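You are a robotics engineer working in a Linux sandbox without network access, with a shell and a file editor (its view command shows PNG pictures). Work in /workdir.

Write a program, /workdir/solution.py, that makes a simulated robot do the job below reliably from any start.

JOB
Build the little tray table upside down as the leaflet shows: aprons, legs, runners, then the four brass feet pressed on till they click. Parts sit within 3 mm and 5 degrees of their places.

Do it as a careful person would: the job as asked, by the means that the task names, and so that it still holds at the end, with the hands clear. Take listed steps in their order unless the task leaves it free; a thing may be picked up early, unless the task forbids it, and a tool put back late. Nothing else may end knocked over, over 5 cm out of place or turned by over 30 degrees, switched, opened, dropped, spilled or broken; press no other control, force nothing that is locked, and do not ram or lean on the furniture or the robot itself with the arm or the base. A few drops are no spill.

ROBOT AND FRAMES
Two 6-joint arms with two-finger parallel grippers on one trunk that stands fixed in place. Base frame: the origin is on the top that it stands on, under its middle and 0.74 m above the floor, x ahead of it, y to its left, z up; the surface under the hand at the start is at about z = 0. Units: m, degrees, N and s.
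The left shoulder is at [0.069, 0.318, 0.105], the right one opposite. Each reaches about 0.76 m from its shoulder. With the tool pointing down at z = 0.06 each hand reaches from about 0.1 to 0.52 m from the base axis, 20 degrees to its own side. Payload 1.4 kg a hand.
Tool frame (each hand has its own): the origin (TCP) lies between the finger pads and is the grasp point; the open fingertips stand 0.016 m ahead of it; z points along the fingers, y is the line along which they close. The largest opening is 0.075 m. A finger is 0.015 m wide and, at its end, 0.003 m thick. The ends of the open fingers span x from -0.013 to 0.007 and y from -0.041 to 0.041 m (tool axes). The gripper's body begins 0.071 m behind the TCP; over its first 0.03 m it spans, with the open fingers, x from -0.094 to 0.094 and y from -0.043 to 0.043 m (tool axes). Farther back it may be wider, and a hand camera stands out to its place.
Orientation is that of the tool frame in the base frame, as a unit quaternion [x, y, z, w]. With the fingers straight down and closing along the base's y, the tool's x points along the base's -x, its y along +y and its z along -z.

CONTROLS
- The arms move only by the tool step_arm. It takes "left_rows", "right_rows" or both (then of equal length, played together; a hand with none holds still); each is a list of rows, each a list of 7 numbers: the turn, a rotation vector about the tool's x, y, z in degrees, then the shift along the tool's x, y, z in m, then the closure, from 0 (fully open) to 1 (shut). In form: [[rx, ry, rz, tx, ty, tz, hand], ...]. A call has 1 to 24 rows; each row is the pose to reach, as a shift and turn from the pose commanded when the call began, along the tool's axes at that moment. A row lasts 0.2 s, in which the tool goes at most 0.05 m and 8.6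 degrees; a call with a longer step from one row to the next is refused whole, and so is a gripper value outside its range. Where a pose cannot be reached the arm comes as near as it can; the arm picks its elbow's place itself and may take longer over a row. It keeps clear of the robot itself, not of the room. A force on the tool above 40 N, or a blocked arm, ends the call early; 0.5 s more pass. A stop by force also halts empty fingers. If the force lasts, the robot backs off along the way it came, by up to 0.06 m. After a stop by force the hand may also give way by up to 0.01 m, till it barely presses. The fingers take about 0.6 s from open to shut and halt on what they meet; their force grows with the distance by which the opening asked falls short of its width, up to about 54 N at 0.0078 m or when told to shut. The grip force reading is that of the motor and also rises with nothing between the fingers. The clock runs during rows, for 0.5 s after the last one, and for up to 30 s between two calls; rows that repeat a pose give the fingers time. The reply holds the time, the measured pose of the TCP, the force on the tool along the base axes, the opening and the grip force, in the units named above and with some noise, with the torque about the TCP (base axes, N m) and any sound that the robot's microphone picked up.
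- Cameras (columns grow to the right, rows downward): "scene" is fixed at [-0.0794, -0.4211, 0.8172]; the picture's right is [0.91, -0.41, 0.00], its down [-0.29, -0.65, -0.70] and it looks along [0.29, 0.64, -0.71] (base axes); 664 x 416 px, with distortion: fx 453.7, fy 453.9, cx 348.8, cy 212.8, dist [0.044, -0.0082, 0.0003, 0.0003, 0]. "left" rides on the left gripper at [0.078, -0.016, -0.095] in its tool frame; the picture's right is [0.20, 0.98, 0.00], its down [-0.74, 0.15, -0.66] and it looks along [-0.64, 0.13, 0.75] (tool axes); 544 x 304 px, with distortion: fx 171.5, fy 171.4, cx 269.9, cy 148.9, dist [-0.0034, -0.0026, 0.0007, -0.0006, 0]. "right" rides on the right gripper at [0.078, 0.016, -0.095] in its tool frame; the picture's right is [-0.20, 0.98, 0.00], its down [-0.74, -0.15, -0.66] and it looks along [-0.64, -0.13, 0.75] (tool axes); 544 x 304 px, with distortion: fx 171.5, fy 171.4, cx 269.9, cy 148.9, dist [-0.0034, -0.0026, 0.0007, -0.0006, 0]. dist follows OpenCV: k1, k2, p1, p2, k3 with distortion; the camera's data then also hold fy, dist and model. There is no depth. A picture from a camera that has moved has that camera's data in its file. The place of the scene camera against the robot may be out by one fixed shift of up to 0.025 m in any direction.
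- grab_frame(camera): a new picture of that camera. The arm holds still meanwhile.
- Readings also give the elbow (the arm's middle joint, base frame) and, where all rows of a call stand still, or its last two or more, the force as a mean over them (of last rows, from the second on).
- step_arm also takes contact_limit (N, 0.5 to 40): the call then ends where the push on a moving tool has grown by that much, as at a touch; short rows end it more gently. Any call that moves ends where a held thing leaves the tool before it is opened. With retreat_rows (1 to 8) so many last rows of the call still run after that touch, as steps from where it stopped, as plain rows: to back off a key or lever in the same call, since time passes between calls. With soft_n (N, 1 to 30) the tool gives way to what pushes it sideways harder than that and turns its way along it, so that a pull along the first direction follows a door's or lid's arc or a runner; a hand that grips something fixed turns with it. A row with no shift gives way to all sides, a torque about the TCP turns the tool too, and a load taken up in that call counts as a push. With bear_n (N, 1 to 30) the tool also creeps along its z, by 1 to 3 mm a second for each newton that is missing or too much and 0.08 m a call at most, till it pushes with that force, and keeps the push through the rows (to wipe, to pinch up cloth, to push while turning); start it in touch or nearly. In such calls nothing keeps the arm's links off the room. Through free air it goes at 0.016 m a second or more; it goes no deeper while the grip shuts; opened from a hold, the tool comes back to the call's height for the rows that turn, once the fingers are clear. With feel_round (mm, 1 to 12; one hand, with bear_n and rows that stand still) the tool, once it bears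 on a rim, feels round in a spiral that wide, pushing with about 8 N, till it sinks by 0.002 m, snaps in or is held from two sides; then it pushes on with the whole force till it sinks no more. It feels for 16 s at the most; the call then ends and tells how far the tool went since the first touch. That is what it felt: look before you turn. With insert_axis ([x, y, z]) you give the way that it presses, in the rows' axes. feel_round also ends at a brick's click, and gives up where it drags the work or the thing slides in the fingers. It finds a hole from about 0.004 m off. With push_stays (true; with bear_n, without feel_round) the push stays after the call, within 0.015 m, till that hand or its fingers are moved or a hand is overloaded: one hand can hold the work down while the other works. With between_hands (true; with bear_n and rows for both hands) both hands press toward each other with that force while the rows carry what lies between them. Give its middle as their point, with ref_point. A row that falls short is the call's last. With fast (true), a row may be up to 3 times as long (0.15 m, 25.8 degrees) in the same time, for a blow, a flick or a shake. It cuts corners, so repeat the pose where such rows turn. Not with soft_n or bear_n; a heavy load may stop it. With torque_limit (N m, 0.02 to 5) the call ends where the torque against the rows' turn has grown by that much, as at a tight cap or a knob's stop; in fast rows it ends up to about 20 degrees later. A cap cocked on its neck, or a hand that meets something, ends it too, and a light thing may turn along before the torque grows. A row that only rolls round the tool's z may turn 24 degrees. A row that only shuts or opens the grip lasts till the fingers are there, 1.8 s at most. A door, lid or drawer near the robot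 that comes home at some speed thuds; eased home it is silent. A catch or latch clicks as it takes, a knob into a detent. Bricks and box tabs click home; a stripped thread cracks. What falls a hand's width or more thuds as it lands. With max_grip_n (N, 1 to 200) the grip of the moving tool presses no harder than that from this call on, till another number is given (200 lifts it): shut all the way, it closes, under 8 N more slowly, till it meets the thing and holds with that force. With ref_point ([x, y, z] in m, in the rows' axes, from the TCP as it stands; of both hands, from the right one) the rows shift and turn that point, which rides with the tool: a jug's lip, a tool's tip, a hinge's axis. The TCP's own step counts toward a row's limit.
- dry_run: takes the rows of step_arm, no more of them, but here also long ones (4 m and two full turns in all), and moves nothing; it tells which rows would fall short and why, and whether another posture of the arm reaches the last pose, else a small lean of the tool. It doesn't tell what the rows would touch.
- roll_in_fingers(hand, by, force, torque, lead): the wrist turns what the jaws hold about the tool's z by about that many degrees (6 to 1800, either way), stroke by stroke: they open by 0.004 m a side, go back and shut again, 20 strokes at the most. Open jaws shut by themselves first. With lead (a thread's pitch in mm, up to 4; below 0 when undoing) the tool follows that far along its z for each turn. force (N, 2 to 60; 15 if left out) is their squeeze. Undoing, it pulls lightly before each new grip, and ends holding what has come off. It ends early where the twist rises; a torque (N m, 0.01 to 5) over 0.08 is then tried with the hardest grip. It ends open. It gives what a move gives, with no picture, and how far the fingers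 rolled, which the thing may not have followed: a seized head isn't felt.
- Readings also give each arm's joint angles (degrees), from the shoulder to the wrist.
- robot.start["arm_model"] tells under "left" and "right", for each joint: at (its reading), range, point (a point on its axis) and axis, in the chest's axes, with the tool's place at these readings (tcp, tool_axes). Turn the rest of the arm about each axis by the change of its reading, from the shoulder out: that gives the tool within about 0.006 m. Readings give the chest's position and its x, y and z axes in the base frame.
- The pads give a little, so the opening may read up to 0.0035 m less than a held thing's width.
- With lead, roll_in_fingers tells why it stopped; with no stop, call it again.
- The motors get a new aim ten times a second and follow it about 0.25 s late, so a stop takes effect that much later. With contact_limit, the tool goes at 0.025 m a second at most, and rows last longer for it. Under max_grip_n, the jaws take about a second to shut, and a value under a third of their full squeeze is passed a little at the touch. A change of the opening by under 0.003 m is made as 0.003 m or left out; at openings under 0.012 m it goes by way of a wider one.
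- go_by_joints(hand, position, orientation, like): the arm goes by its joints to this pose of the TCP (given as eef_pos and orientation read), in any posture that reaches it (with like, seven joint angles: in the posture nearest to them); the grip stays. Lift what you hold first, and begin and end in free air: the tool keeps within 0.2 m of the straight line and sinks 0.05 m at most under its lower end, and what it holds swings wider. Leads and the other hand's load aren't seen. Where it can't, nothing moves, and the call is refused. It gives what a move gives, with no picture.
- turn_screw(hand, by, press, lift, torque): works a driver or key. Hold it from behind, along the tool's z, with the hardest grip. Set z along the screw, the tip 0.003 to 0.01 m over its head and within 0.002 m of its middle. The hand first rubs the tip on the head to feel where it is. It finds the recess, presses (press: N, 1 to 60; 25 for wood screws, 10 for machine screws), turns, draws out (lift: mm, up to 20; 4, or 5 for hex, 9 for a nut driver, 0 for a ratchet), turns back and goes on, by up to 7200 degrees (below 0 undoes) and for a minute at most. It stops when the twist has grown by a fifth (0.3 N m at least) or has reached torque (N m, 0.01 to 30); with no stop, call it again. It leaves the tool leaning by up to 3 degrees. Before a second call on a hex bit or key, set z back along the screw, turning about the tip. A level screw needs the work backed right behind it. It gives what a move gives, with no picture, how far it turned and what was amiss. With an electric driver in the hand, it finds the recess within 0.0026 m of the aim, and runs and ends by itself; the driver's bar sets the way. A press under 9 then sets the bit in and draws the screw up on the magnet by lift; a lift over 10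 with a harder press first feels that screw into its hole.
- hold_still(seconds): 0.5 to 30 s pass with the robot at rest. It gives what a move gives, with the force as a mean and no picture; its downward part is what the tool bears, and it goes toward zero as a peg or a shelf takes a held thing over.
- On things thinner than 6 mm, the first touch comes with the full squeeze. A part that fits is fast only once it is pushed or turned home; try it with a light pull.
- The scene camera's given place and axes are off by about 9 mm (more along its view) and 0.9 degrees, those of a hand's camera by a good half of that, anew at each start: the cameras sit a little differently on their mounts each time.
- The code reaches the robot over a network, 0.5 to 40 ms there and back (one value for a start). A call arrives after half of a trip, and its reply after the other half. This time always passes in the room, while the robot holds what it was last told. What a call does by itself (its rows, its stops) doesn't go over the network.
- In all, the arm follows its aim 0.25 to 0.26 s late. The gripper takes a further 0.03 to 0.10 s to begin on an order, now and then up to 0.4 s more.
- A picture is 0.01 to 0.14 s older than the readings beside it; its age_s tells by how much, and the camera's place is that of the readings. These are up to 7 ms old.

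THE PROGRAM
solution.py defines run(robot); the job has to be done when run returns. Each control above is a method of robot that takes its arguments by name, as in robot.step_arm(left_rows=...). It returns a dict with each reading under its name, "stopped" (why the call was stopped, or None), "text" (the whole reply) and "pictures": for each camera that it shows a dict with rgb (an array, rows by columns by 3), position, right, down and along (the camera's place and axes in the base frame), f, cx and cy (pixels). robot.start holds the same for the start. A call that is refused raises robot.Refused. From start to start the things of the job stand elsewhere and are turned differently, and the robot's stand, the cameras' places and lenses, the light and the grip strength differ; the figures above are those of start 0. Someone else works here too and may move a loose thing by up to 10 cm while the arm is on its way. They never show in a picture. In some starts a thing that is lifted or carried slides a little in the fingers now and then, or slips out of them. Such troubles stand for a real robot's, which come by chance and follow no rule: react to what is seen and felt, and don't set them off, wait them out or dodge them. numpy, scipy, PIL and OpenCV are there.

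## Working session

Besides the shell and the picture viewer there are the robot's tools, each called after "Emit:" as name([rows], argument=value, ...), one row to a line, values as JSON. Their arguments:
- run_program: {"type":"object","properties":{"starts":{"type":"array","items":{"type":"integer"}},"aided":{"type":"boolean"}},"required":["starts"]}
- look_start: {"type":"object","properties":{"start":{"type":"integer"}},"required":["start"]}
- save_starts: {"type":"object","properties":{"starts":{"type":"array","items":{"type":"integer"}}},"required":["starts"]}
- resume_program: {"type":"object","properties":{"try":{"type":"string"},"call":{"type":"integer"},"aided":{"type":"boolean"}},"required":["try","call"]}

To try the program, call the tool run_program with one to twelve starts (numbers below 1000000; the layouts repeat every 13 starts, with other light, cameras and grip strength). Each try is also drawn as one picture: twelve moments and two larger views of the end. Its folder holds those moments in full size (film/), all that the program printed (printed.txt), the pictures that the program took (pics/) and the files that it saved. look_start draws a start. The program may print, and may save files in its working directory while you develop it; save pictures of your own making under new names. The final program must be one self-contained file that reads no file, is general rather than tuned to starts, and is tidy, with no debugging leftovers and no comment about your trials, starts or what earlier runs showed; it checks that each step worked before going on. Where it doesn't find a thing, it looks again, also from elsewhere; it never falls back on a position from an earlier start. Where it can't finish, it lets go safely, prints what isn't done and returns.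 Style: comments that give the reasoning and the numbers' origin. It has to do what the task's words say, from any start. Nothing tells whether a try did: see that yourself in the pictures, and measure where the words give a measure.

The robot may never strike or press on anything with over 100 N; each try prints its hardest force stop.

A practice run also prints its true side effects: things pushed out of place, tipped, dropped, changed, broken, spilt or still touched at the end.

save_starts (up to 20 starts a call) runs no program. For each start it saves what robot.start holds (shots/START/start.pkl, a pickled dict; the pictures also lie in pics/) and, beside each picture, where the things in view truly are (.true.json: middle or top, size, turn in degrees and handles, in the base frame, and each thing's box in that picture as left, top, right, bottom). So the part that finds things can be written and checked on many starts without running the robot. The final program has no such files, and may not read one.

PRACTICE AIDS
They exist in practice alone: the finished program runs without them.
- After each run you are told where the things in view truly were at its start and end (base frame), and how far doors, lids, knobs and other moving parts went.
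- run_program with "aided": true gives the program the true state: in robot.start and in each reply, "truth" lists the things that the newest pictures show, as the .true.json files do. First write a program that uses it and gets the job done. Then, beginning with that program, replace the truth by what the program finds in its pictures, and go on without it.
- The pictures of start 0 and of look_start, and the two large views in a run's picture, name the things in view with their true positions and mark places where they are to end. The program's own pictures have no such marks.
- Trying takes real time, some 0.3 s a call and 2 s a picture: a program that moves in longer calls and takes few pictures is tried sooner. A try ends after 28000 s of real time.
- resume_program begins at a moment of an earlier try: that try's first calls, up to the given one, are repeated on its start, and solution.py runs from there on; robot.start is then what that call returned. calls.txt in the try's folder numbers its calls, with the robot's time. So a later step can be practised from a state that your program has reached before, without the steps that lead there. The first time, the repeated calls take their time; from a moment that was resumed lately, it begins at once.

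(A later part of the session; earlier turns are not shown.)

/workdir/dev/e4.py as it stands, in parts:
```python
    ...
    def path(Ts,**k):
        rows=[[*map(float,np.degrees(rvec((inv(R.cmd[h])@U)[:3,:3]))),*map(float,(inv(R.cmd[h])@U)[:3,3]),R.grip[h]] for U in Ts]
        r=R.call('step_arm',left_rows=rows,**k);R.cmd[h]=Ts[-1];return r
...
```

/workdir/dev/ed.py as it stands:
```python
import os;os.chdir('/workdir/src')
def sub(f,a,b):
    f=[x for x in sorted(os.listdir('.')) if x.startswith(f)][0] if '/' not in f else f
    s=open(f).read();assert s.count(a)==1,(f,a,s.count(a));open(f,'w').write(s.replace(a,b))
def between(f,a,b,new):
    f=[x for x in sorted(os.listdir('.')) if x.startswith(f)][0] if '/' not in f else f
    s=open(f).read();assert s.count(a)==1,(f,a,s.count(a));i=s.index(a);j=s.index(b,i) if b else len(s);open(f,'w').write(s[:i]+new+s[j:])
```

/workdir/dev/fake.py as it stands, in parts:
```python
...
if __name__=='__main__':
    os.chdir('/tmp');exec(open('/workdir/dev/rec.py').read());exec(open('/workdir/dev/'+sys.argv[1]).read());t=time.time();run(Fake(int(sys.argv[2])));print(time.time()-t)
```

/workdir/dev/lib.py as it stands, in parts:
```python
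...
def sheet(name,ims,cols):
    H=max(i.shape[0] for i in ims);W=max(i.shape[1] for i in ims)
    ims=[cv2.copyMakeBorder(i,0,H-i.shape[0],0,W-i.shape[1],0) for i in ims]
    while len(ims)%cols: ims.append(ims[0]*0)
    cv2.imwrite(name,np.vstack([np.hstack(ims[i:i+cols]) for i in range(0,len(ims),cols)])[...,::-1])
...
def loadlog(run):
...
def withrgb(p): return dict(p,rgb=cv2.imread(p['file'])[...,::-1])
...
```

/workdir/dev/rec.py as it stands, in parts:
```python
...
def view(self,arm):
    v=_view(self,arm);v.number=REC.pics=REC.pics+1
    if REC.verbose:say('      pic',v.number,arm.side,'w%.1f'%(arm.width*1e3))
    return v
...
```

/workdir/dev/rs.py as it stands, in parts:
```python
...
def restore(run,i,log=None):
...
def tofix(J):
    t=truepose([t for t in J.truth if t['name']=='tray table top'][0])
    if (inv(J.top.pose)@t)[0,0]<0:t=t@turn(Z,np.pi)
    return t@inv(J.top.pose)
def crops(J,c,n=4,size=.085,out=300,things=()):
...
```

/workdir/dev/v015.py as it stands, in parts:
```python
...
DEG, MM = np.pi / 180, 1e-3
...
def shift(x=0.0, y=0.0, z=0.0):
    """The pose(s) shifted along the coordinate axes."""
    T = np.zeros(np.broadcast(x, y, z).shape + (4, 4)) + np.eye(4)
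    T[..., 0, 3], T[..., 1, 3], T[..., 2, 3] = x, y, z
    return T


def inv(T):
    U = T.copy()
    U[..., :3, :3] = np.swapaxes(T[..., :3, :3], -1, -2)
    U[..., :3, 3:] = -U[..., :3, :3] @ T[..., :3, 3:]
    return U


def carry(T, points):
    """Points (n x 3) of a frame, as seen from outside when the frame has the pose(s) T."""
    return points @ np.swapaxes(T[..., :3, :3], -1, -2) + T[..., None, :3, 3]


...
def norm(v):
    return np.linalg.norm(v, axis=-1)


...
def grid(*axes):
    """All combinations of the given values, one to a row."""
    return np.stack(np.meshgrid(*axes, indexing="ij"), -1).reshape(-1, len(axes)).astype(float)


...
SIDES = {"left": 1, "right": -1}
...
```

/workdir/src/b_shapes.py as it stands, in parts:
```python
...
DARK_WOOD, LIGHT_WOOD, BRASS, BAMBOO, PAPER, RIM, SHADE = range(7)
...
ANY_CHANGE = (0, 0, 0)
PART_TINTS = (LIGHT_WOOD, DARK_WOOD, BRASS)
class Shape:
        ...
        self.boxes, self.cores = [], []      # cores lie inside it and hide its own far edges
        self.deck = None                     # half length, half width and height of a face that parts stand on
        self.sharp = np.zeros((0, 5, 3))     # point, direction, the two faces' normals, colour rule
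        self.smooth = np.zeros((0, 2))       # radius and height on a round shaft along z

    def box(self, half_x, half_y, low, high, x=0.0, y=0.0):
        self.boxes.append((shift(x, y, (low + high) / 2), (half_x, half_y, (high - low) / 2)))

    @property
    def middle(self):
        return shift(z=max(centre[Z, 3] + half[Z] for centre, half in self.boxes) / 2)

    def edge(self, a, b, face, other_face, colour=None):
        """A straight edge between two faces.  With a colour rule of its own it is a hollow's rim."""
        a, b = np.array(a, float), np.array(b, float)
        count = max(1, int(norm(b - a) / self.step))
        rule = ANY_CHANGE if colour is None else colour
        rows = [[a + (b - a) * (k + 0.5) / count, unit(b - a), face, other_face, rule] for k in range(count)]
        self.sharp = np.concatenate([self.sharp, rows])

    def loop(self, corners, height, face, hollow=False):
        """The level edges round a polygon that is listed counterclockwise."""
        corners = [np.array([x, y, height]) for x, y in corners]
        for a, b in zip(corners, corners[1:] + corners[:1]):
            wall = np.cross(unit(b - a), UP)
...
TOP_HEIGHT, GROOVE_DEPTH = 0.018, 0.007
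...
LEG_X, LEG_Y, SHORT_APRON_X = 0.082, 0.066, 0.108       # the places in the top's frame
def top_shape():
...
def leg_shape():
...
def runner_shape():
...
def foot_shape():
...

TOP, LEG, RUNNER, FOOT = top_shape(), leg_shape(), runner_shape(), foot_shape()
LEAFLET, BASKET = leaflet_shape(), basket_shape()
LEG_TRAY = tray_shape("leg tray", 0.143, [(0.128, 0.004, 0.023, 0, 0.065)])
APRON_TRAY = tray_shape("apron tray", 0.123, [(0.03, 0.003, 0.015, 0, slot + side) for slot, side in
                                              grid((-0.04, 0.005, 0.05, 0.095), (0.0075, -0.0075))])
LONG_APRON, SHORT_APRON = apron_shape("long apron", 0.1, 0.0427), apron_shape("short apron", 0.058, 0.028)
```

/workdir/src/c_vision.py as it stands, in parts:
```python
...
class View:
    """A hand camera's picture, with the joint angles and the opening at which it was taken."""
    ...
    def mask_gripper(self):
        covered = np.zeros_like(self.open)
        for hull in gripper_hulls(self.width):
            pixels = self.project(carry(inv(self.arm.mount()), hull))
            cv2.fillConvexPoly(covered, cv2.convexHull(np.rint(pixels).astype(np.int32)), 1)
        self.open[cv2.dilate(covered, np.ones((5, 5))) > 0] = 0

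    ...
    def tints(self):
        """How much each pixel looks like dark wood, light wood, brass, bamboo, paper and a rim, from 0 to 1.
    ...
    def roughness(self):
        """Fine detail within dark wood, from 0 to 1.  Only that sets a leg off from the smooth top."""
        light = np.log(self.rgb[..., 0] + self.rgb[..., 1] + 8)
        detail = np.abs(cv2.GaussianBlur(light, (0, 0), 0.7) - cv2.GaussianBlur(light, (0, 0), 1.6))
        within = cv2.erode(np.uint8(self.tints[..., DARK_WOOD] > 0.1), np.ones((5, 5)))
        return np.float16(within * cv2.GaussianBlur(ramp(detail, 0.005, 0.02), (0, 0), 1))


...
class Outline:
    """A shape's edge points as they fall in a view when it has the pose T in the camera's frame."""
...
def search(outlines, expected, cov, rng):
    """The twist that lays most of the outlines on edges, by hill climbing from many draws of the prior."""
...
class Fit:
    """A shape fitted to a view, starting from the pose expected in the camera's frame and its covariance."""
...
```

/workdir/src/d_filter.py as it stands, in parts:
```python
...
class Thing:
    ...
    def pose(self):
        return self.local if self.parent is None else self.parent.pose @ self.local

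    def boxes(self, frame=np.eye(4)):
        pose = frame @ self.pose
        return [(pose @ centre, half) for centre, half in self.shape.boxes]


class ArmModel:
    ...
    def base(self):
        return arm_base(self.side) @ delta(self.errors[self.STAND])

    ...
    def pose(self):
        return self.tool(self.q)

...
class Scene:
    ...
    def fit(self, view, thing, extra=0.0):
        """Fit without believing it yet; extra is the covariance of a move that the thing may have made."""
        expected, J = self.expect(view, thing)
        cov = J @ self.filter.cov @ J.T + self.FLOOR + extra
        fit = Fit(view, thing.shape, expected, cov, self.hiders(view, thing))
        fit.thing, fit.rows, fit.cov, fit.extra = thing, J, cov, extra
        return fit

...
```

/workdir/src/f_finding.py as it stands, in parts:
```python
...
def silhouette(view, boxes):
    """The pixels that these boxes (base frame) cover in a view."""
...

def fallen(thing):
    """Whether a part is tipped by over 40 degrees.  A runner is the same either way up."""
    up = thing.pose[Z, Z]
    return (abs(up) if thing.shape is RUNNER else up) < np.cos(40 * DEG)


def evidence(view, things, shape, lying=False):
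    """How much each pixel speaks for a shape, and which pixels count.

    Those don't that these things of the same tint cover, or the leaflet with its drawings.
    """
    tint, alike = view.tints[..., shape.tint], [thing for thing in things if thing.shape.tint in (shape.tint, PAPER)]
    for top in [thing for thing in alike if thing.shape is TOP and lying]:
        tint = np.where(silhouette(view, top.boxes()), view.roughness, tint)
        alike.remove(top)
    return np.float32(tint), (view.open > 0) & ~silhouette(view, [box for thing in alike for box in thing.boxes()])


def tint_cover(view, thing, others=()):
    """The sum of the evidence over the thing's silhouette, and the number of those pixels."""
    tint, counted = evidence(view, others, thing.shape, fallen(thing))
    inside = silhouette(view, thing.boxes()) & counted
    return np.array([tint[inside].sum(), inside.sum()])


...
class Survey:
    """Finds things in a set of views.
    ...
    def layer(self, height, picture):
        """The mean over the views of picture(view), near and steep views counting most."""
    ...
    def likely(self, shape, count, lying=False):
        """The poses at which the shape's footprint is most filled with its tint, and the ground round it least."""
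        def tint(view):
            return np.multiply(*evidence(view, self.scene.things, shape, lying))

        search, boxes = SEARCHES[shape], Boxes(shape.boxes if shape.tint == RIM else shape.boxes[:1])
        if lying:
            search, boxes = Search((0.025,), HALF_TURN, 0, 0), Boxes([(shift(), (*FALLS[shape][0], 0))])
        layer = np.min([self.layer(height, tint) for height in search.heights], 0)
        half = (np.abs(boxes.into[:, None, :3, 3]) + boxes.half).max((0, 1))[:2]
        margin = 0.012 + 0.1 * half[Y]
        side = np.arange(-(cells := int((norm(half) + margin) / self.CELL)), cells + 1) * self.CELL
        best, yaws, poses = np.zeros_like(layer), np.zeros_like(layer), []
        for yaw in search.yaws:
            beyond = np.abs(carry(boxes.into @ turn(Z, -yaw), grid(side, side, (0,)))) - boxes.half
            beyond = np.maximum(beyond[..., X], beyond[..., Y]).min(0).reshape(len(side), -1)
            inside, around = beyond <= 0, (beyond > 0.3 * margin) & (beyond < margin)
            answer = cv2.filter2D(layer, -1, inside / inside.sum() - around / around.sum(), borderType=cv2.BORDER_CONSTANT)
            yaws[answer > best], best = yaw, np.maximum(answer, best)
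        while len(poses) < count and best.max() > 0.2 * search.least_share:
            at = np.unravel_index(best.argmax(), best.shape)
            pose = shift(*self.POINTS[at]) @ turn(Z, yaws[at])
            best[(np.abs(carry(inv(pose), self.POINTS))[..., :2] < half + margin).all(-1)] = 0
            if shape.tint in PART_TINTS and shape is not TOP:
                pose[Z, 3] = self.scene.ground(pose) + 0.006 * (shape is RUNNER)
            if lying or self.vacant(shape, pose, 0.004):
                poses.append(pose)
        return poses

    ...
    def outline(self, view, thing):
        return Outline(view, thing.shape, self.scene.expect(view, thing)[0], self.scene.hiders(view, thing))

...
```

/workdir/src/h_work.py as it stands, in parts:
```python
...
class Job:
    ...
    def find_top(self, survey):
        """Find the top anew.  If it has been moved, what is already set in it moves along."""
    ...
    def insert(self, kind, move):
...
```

View /workdir/pics/a.png

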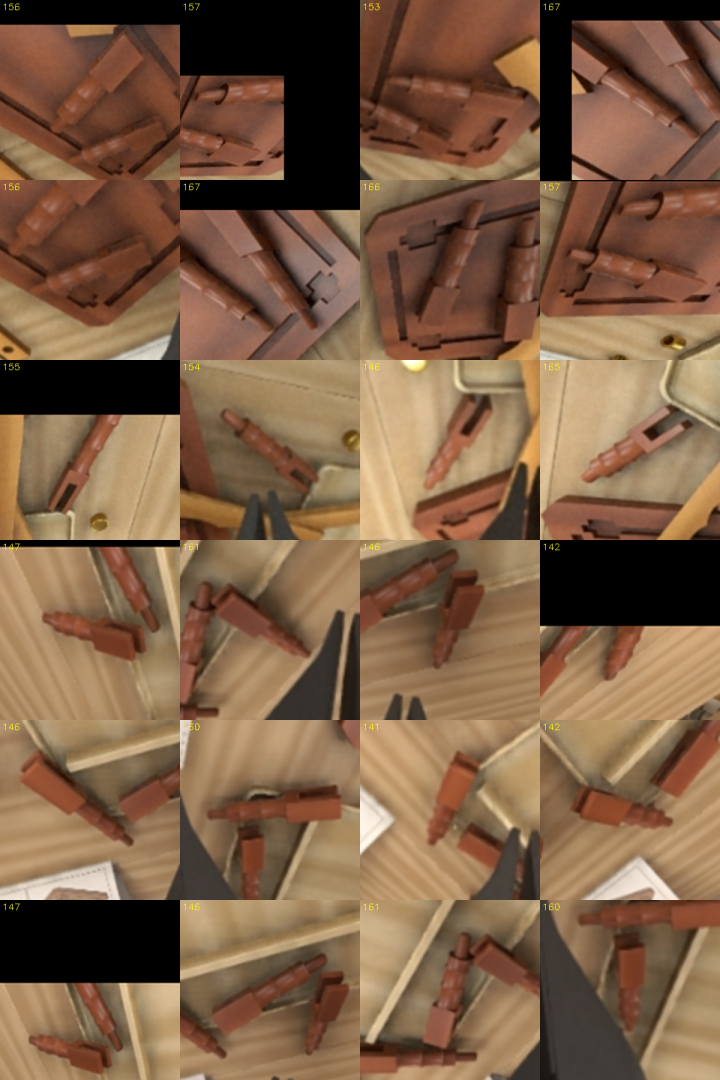

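```bash
cd /workdir/dev && cp -r ../src src018 && cat > /tmp/e.py <<'E'
import sys;sys.path.insert(0,'/workdir/dev')
from ed import *
sub('b','''TOP, LEG, RUNNER, FOOT = top_shape(), leg_shape(), runner_shape(), foot_shape()
''','''TOP, LEG, RUNNER, FOOT = top_shape(), leg_shape(), runner_shape(), foot_shape()
# A fallen leg may lie on the top, which has its colour, so any edge counts for it.
FALLEN_LEG = copy.copy(LEG)
FALLEN_LEG.colour = ANY_CHANGE
''')
sub('d','''    def boxes(self, frame=np.eye(4)):''','''    @property
    def fallen(self):
        return self.pose[Z, Z] < np.cos(25 * DEG)

    @property
    def looks(self):
        return FALLEN_LEG if self.shape is LEG and self.fallen else self.shape

    def boxes(self, frame=np.eye(4)):''')
sub('d','Fit(view, thing.shape, expected','Fit(view, thing.looks, expected')
between('f','def fallen(thing):','def tint_cover','''def evidence(view, things, shape, lying=False):
    """How much each pixel speaks for a shape, and which pixels count.

    Those don't that these things of the same tint cover, or the leaflet with its drawings.
    But on the smooth part of the top, a leg that lies there shows by its roughness.
    """
    tint, counted = np.float32(view.tints[..., shape.tint]), view.open > 0
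    for thing in [thing for thing in things if thing.shape.tint in (shape.tint, PAPER)]:
        covered = silhouette(view, thing.boxes())
        if thing.shape is TOP and lying:
            patches = [(thing.pose @ shift(x, y, TOP_HEIGHT), (*half, 0)) for x, y, *half in TOP_PATCHES]
            tint[covered] = view.roughness[covered]
            covered &= ~silhouette(view, patches[:1]) | silhouette(view, patches[1:])
        counted &= ~covered
    return tint, counted


''')
sub('f','''def evidence(view''','''# The top's face, then its grooves and pockets, each with 3 mm to spare: x, y, half length, half width.
TOP_PATCHES = ([(0, 0, 0.125, 0.09)] + [(x, y, 0.015, 0.015) for x, y in grid((LEG_X, -LEG_X), (LEG_Y, -LEG_Y))]
               + [patch for s in (1, -1) for patch in ((0, s * LEG_Y, 0.104, 0.008), (s * SHORT_APRON_X, 0, 0.008, 0.062))])


def evidence(view''')
sub('f','fallen(thing))','thing.fallen)')
sub('f','Outline(view, thing.shape, self','Outline(view, thing.looks, self')
sub('f','''        layer = np.min([self.layer(height, tint) for height in search.heights], 0)
''','''        layer = np.min([self.layer(height, tint) for height in search.heights], 0)
        if shape.tint in PART_TINTS:        # parts are within an arm's reach
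            layer *= np.min([norm(self.POINTS - arm.base()[:3, 3]) for arm in self.scene.arms], 0) < 0.65
''')
E
python /tmp/e.py; (python f2.py leg 018_start43:3 018_start43:2 > /tmp/a1.txt 2>&1 &  python f2.py leg 018_start46:3 018_start43:1  > /tmp/a2.txt 2>&1; wait); cat /tmp/a1.txt /tmp/a2.txt | cut -c1-150
```

```text
018_start43:3 leg [([0.286, -0.177, 0.029], 92), ([0.346, -0.184, 0.029], 92), ([0.177, -0.054, 0.011], 92)]
  spot [182. -45.  -0.] cpu 15
     start 5 score 57.5 q 0.64 share 0.78 err [ 1.  1. -1.] tilt 92/92 up [ 1.   -0.01 -0.03]
     start 12 score 57.5 q 0.64 share 0.78 err [ 1.  1. -1.] tilt 92/92 up [ 1.   -0.01 -0.03]
     start 4 score 57.4 q 0.64 share 0.78 err [ 1.  1. -1.] tilt 92/92 up [ 1.   -0.01 -0.03]
  spot [ 285. -174.   18.] cpu 13
     start 13 score 33.0 q 0.42 share 0.64 err [ 1. -0. -1.] tilt 91/92 up [-0.01 -1.   -0.03]
     start 14 score 32.8 q 0.41 share 0.64 err [ 1. -0. -1.] tilt 92/92 up [-0.01 -1.   -0.03]
     start 5 score 32.5 q 0.41 share 0.64 err [ 1. -0. -1.] tilt 91/92 up [-0.01 -1.   -0.03]
  spot [ 343. -158.   18.] cpu 13
     start 3 score 18.7 q 0.30 share 0.62 err [ 6. 28.  1.] tilt 93/92 up [ 0.4   0.92 -0.05]
     start 2 score 14.3 q 0.22 share 0.64 err [ 6. 32. -4.] tilt 86/92 up [-0.17  0.98  0.06]
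     start 0 score 12.7 q 0.22 share 0.59 err [11. 29. -1.] tilt 94/92 up [-0.98 -0.18 -0.08]
  spot [  58. -907.   -0.] cpu 11
     start 12 score 5.3 q 0.27 share 0.55 err [-235. -737.   13.] tilt 93/92 up [ 0.87  0.49 -0.05]
     start 14 score 4.2 q 0.22 share 0.48 err [-221. -728.   19.] tilt 95/92 up [-0.05 -0.99 -0.09]
     start 0 score 0.0 q 0.44 share 0.24 err [-230. -722.  -26.] tilt 94/92 up [-0.86  0.51 -0.07]
018_start43:2 leg [([0.286, -0.177, 0.029], 92), ([0.346, -0.184, 0.029], 92)]
  spot [  61. -903.   -0.] cpu 14
     start 6 score 4.6 q 0.24 share 0.37 err [-212. -721.  -14.] tilt 84/92 up [-0.47 -0.88  0.1 ]
     start 12 score 4.6 q 0.23 share 0.38 err [-212. -719.  -13.] tilt 85/92 up [ 0.9  -0.44  0.08]
     start 14 score 4.4 q 0.23 share 0.38 err [-215. -721.  -14.] tilt 84/92 up [-0.49 -0.86  0.11]
  spot [ 345. -156.   18.] cpu 14
     start 0 score 14.5 q 0.26 share 0.58 err [ 3. 22. 10.] tilt 88/92 up [-0.89  0.45  0.04]
     start 10 score 14.5 q 0.25 share 0.58 err [ 2. 22.  9.] tilt 88/92 up [-0.14  0.99  0.04]
     start 2 score 14.2 q 0.22 share 0.66 err [ 8. 30. -3.] tilt 88/92 up [-0.34  0.94  0.04]
  spot [ 283. -174.   18.] cpu 13
     start 12 score 34.9 q 0.42 share 0.61 err [ 0. -1. -1.] tilt 90/92 up [ 1.   -0.01 -0.  ]
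     start 13 score 34.4 q 0.42 share 0.61 err [ 0. -1. -1.] tilt 90/92 up [ 1.   -0.01 -0.  ]
     start 4 score 34.1 q 0.41 share 0.61 err [ 0. -1. -1.] tilt 91/92 up [ 1.   -0.02 -0.01]
018_start46:3 leg [([0.459, 0.459, 0.018], 103), ([0.415, 0.324, 0.023], 92), ([0.408, 0.411, 0.017], 95)]
  spot [410. 317.   5.] cpu 15
     start 11 score 45.2 q 0.60 share 0.80 err [ 2. -2. -0.] tilt 92/92 up [-0.08  1.   -0.04]
     start 1 score 45.0 q 0.60 share 0.80 err [ 2. -2. -0.] tilt 92/92 up [-0.08  1.   -0.04]
     start 9 score 45.0 q 0.60 share 0.80 err [ 2. -2. -0.] tilt 92/92 up [-0.08  1.   -0.04]
  spot [ 464. -741.   -0.] cpu 11
     start 11 score 6.9 q 0.29 share 0.71 err [   58. -1074.     1.] tilt 90/92 up [ 0.03  1.   -0.01]
     start 8 score 5.6 q 0.24 share 0.69 err [   56. -1074.     1.] tilt 89/92 up [-1.   -0.02  0.02]
     start 12 score 4.0 q 0.19 share 0.53 err [   60. -1062.    -5.] tilt 84/92 up [ 0.99 -0.03  0.1 ]
  spot [407. 403.   5.] cpu 13
     start 1 score 40.7 q 0.53 share 0.76 err [ 1. -1. -1.] tilt 95/95 up [-0.28  0.96 -0.08]
     start 9 score 40.6 q 0.53 share 0.76 err [ 1. -1. -1.] tilt 95/95 up [-0.28  0.96 -0.08]
     start 11 score 40.4 q 0.53 share 0.76 err [ 1. -1. -1.] tilt 95/95 up [-0.28  0.96 -0.08]
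  spot [445. 459.  -0.] cpu 13
     start 14 score 40.3 q 0.62 share 0.76 err [ 3. -1. -1.] tilt 103/103 up [ 0.06 -0.97 -0.23]
     start 6 score 40.3 q 0.62 share 0.76 err [ 3. -1. -1.] tilt 103/103 up [ 0.06 -0.97 -0.23]
     start 12 score 24.3 q 0.40 share 0.71 err [1. 0. 1.] tilt 104/103 up [ 0.88 -0.41 -0.24]
018_start43:1 leg [([0.286, -0.177, 0.029], 92)]
  spot [ 289. -174.   18.] cpu 17
     start 7 score 32.5 q 0.43 share 0.62 err [ 0. -0. -0.] tilt 91/92 up [-0.07 -1.   -0.01]
     start 15 score 31.4 q 0.42 share 0.62 err [ 1. -0. -0.] tilt 90/92 up [-0.08 -1.   -0.01]
     start 14 score 30.8 q 0.41 share 0.61 err [ 0. -1. -0.] tilt 90/92 up [-0.01 -1.   -0.01]
  spot [  13. -890.   -0.] cpu 14
     start 4 score 4.8 q 0.39 share 0.40 err [-254. -704.  -14.] tilt 117/92 up [ 0.89 -0.01 -0.45]
     start 12 score 3.5 q 0.15 share 0.61 err [-274. -728.   -1.] tilt 93/92 up [ 1.    0.06 -0.05]
     start 9 score 2.6 q 0.10 share 0.61 err [-273. -713.    6.] tilt 101/92 up [-0.    0.98 -0.2 ]
```

```bash
cd /workdir/dev && grep -h FOOT ../runs/018_start43/log.txt ../runs/018_start46/log.txt | cut -c1-200; cat w5.py; python rs.py brass 018_start43:3 018_start46:3 && python -c "
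import cv2;a=cv2.imread('../pics/a.png');print(a.shape);cv2.imwrite('../pics/a.png',cv2.resize(a,None,fx=.45,fy=.45,interpolation=cv2.INTER_AREA))"
```

```text
 497  919.9 FOOT {'name': 'brass foot', 'centre': [0.417, -0.036, 0.009], 'size': [0.018, 0.018, 0.013], 'yaw': -177.0, 'tilt': 88, 'foot_top_z': [-0.004, 0.021], 'clock': None}
 515  958.8 FOOT {'name': 'brass foot', 'centre': [0.157, 0.03, 0.007], 'size': [0.018, 0.018, 0.013], 'yaw': 112.0, 'tilt': 0, 'foot_top_z': [0.0, 0.013], 'clock': None}
 529  981.8 FOOT {'name': 'brass foot', 'centre': [0.327, 0.024, 0.012], 'size': [0.018, 0.018, 0.013], 'yaw': 81.0, 'tilt': 180, 'foot_top_z': [0.005, 0.018], 'clock': None}
 545 1011.1 FOOT {'name': 'brass foot', 'centre': [0.472, -0.053, 0.009], 'size': [0.018, 0.018, 0.013], 'yaw': -59.0, 'tilt': 88, 'foot_top_z': [-0.004, 0.021], 'clock': None}
 496  878.9 FOOT {'name': 'brass foot', 'centre': [0.429, 0.194, 0.007], 'size': [0.018, 0.018, 0.013], 'yaw': 141.0, 'tilt': 0, 'foot_top_z': [0.0, 0.013], 'clock': None}
 511  906.2 FOOT {'name': 'brass foot', 'centre': [0.341, 0.103, 0.025], 'size': [0.018, 0.018, 0.013], 'yaw': 87.0, 'tilt': 0, 'foot_top_z': [0.018, 0.031], 'clock': None}
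 525  927.6 FOOT {'name': 'brass foot', 'centre': [0.17, -0.165, 0.007], 'size': [0.018, 0.018, 0.013], 'yaw': -21.0, 'tilt': 0, 'foot_top_z': [0.0, 0.013], 'clock': None}
 541  961.5 FOOT {'name': 'brass foot', 'centre': [0.244, 0.472, 0.012], 'size': [0.018, 0.018, 0.013], 'yaw': 98.0, 'tilt': 180, 'foot_top_z': [0.005, 0.018], 'clock': None}
from lib import *
run=sys.argv[1];log=loadlog(run);a,b=int(sys.argv[2]),int(sys.argv[3]);name=sys.argv[4] if len(sys.argv)>4 else ''
for i in range(a,b+1):
    n,k,r=log[i]
    s='left' if 'left_rows' in k else 'right'
    if n=='step_arm':print(i,s,len(k[s+'_rows']),r['clock'],r[s+'_eef_pos'],'w',r[s+'_width'],r[s+'_finger_force'],r[s+'_ft_force'],r['heard'] if 'heard' in r else '',(r['stopped'] or '')[:50])
    if n=='grab_frame':print(i,'pic',[(t['centre'],t['yaw'],t.get('tilt')) for t in r.get('truth') or [] if name and name in t['name']])
{'name': 'brass foot', 'centre': [0.327, 0.024, 0.012], 'size': [0.018, 0.018, 0.013], 'yaw': 81.0, 'tilt': 180, 'foot_top_z': [0.005, 0.018]}
{'name': 'brass foot', 'centre': [0.472, -0.053, 0.009], 'size': [0.018, 0.018, 0.013], 'yaw': -59.0, 'tilt': 88, 'foot_top_z': [-0.004, 0.021]}
{'name': 'brass foot', 'centre': [0.417, -0.036, 0.009], 'size': [0.018, 0.018, 0.013], 'yaw': -177.0, 'tilt': 88, 'foot_top_z': [-0.004, 0.021]}
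{'name': 'brass foot', 'centre': [0.244, 0.472, 0.012], 'size': [0.018, 0.018, 0.013], 'yaw': 98.0, 'tilt': 180, 'foot_top_z': [0.005, 0.018]}
(1200, 1800, 3)
```

View /workdir/pics/a.png

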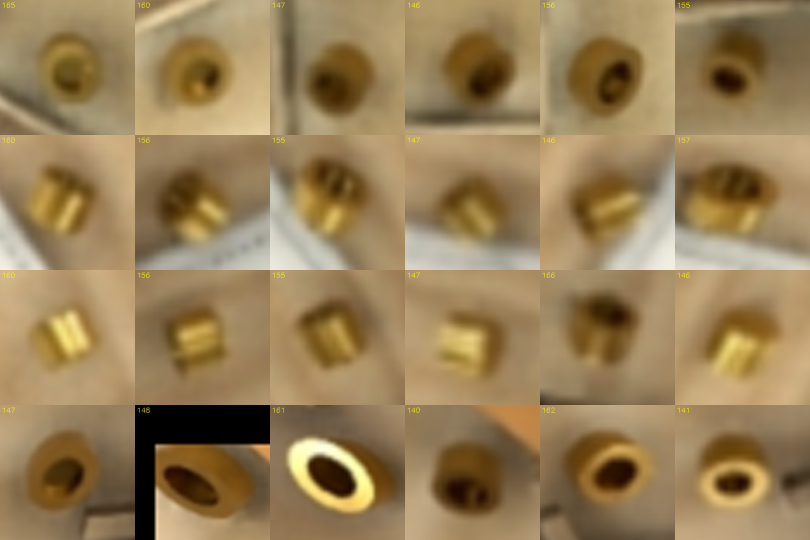

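```bash
cd /workdir/dev && cat > rf.py <<'E'
# close views of dropped feet
from rs import *
def close(run):
    log=loadlog(run);J=restore(run,3,log);O=Survey(J.scene,J.views);J.find_top(O);arms={a.side:a for a in J.arms}
    last=max(v.number for v in J.views);n=0;V=[];w={}
    for name,k,r in log:
        for s in SIDES:
            if s+'_width' in r:w[s]=r[s+'_width']
        if name=='grab_frame':
            for c,p in r['pictures'].items():
                if c!='scene':
                    n+=1
                    if n>last:v=View(withrgb(p),arms[c],w[c]);v.mask_gripper();v.number=n;V.append(v)
    J.close=V;J.far=J.views;J.F=tofix(J);J.feet=[t for t in J.truth if t['name']=='brass foot'];return J
if __name__=='__main__':
    ims=[]
    for run in sys.argv[1:]:
        J=close(run);J.views=J.close
        for t in J.feet:
            print(t);ims+=crops(J,carry(inv(J.F),np.array([t['centre']]))[0],6,.018,150)
    sheet('../pics/a.png',ims,6)
E
python rf.py 018_start43 018_start46
```

```text
{'name': 'brass foot', 'centre': [0.157, 0.03, 0.007], 'size': [0.018, 0.018, 0.013], 'yaw': 112.0, 'tilt': 0, 'foot_top_z': [0.0, 0.013]}
{'name': 'brass foot', 'centre': [0.327, 0.024, 0.012], 'size': [0.018, 0.018, 0.013], 'yaw': 81.0, 'tilt': 180, 'foot_top_z': [0.005, 0.018]}
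{'name': 'brass foot', 'centre': [0.472, -0.053, 0.009], 'size': [0.018, 0.018, 0.013], 'yaw': -59.0, 'tilt': 88, 'foot_top_z': [-0.004, 0.021]}
{'name': 'brass foot', 'centre': [0.417, -0.036, 0.009], 'size': [0.018, 0.018, 0.013], 'yaw': -177.0, 'tilt': 88, 'foot_top_z': [-0.004, 0.021]}
{'name': 'brass foot', 'centre': [0.429, 0.194, 0.007], 'size': [0.018, 0.018, 0.013], 'yaw': 141.0, 'tilt': 0, 'foot_top_z': [0.0, 0.013]}
{'name': 'brass foot', 'centre': [0.341, 0.103, 0.025], 'size': [0.018, 0.018, 0.013], 'yaw': 87.0, 'tilt': 0, 'foot_top_z': [0.018, 0.031]}
{'name': 'brass foot', 'centre': [0.17, -0.165, 0.007], 'size': [0.018, 0.018, 0.013], 'yaw': -21.0, 'tilt': 0, 'foot_top_z': [0.0, 0.013]}
{'name': 'brass foot', 'centre': [0.244, 0.472, 0.012], 'size': [0.018, 0.018, 0.013], 'yaw': 98.0, 'tilt': 180, 'foot_top_z': [0.005, 0.018]}
```

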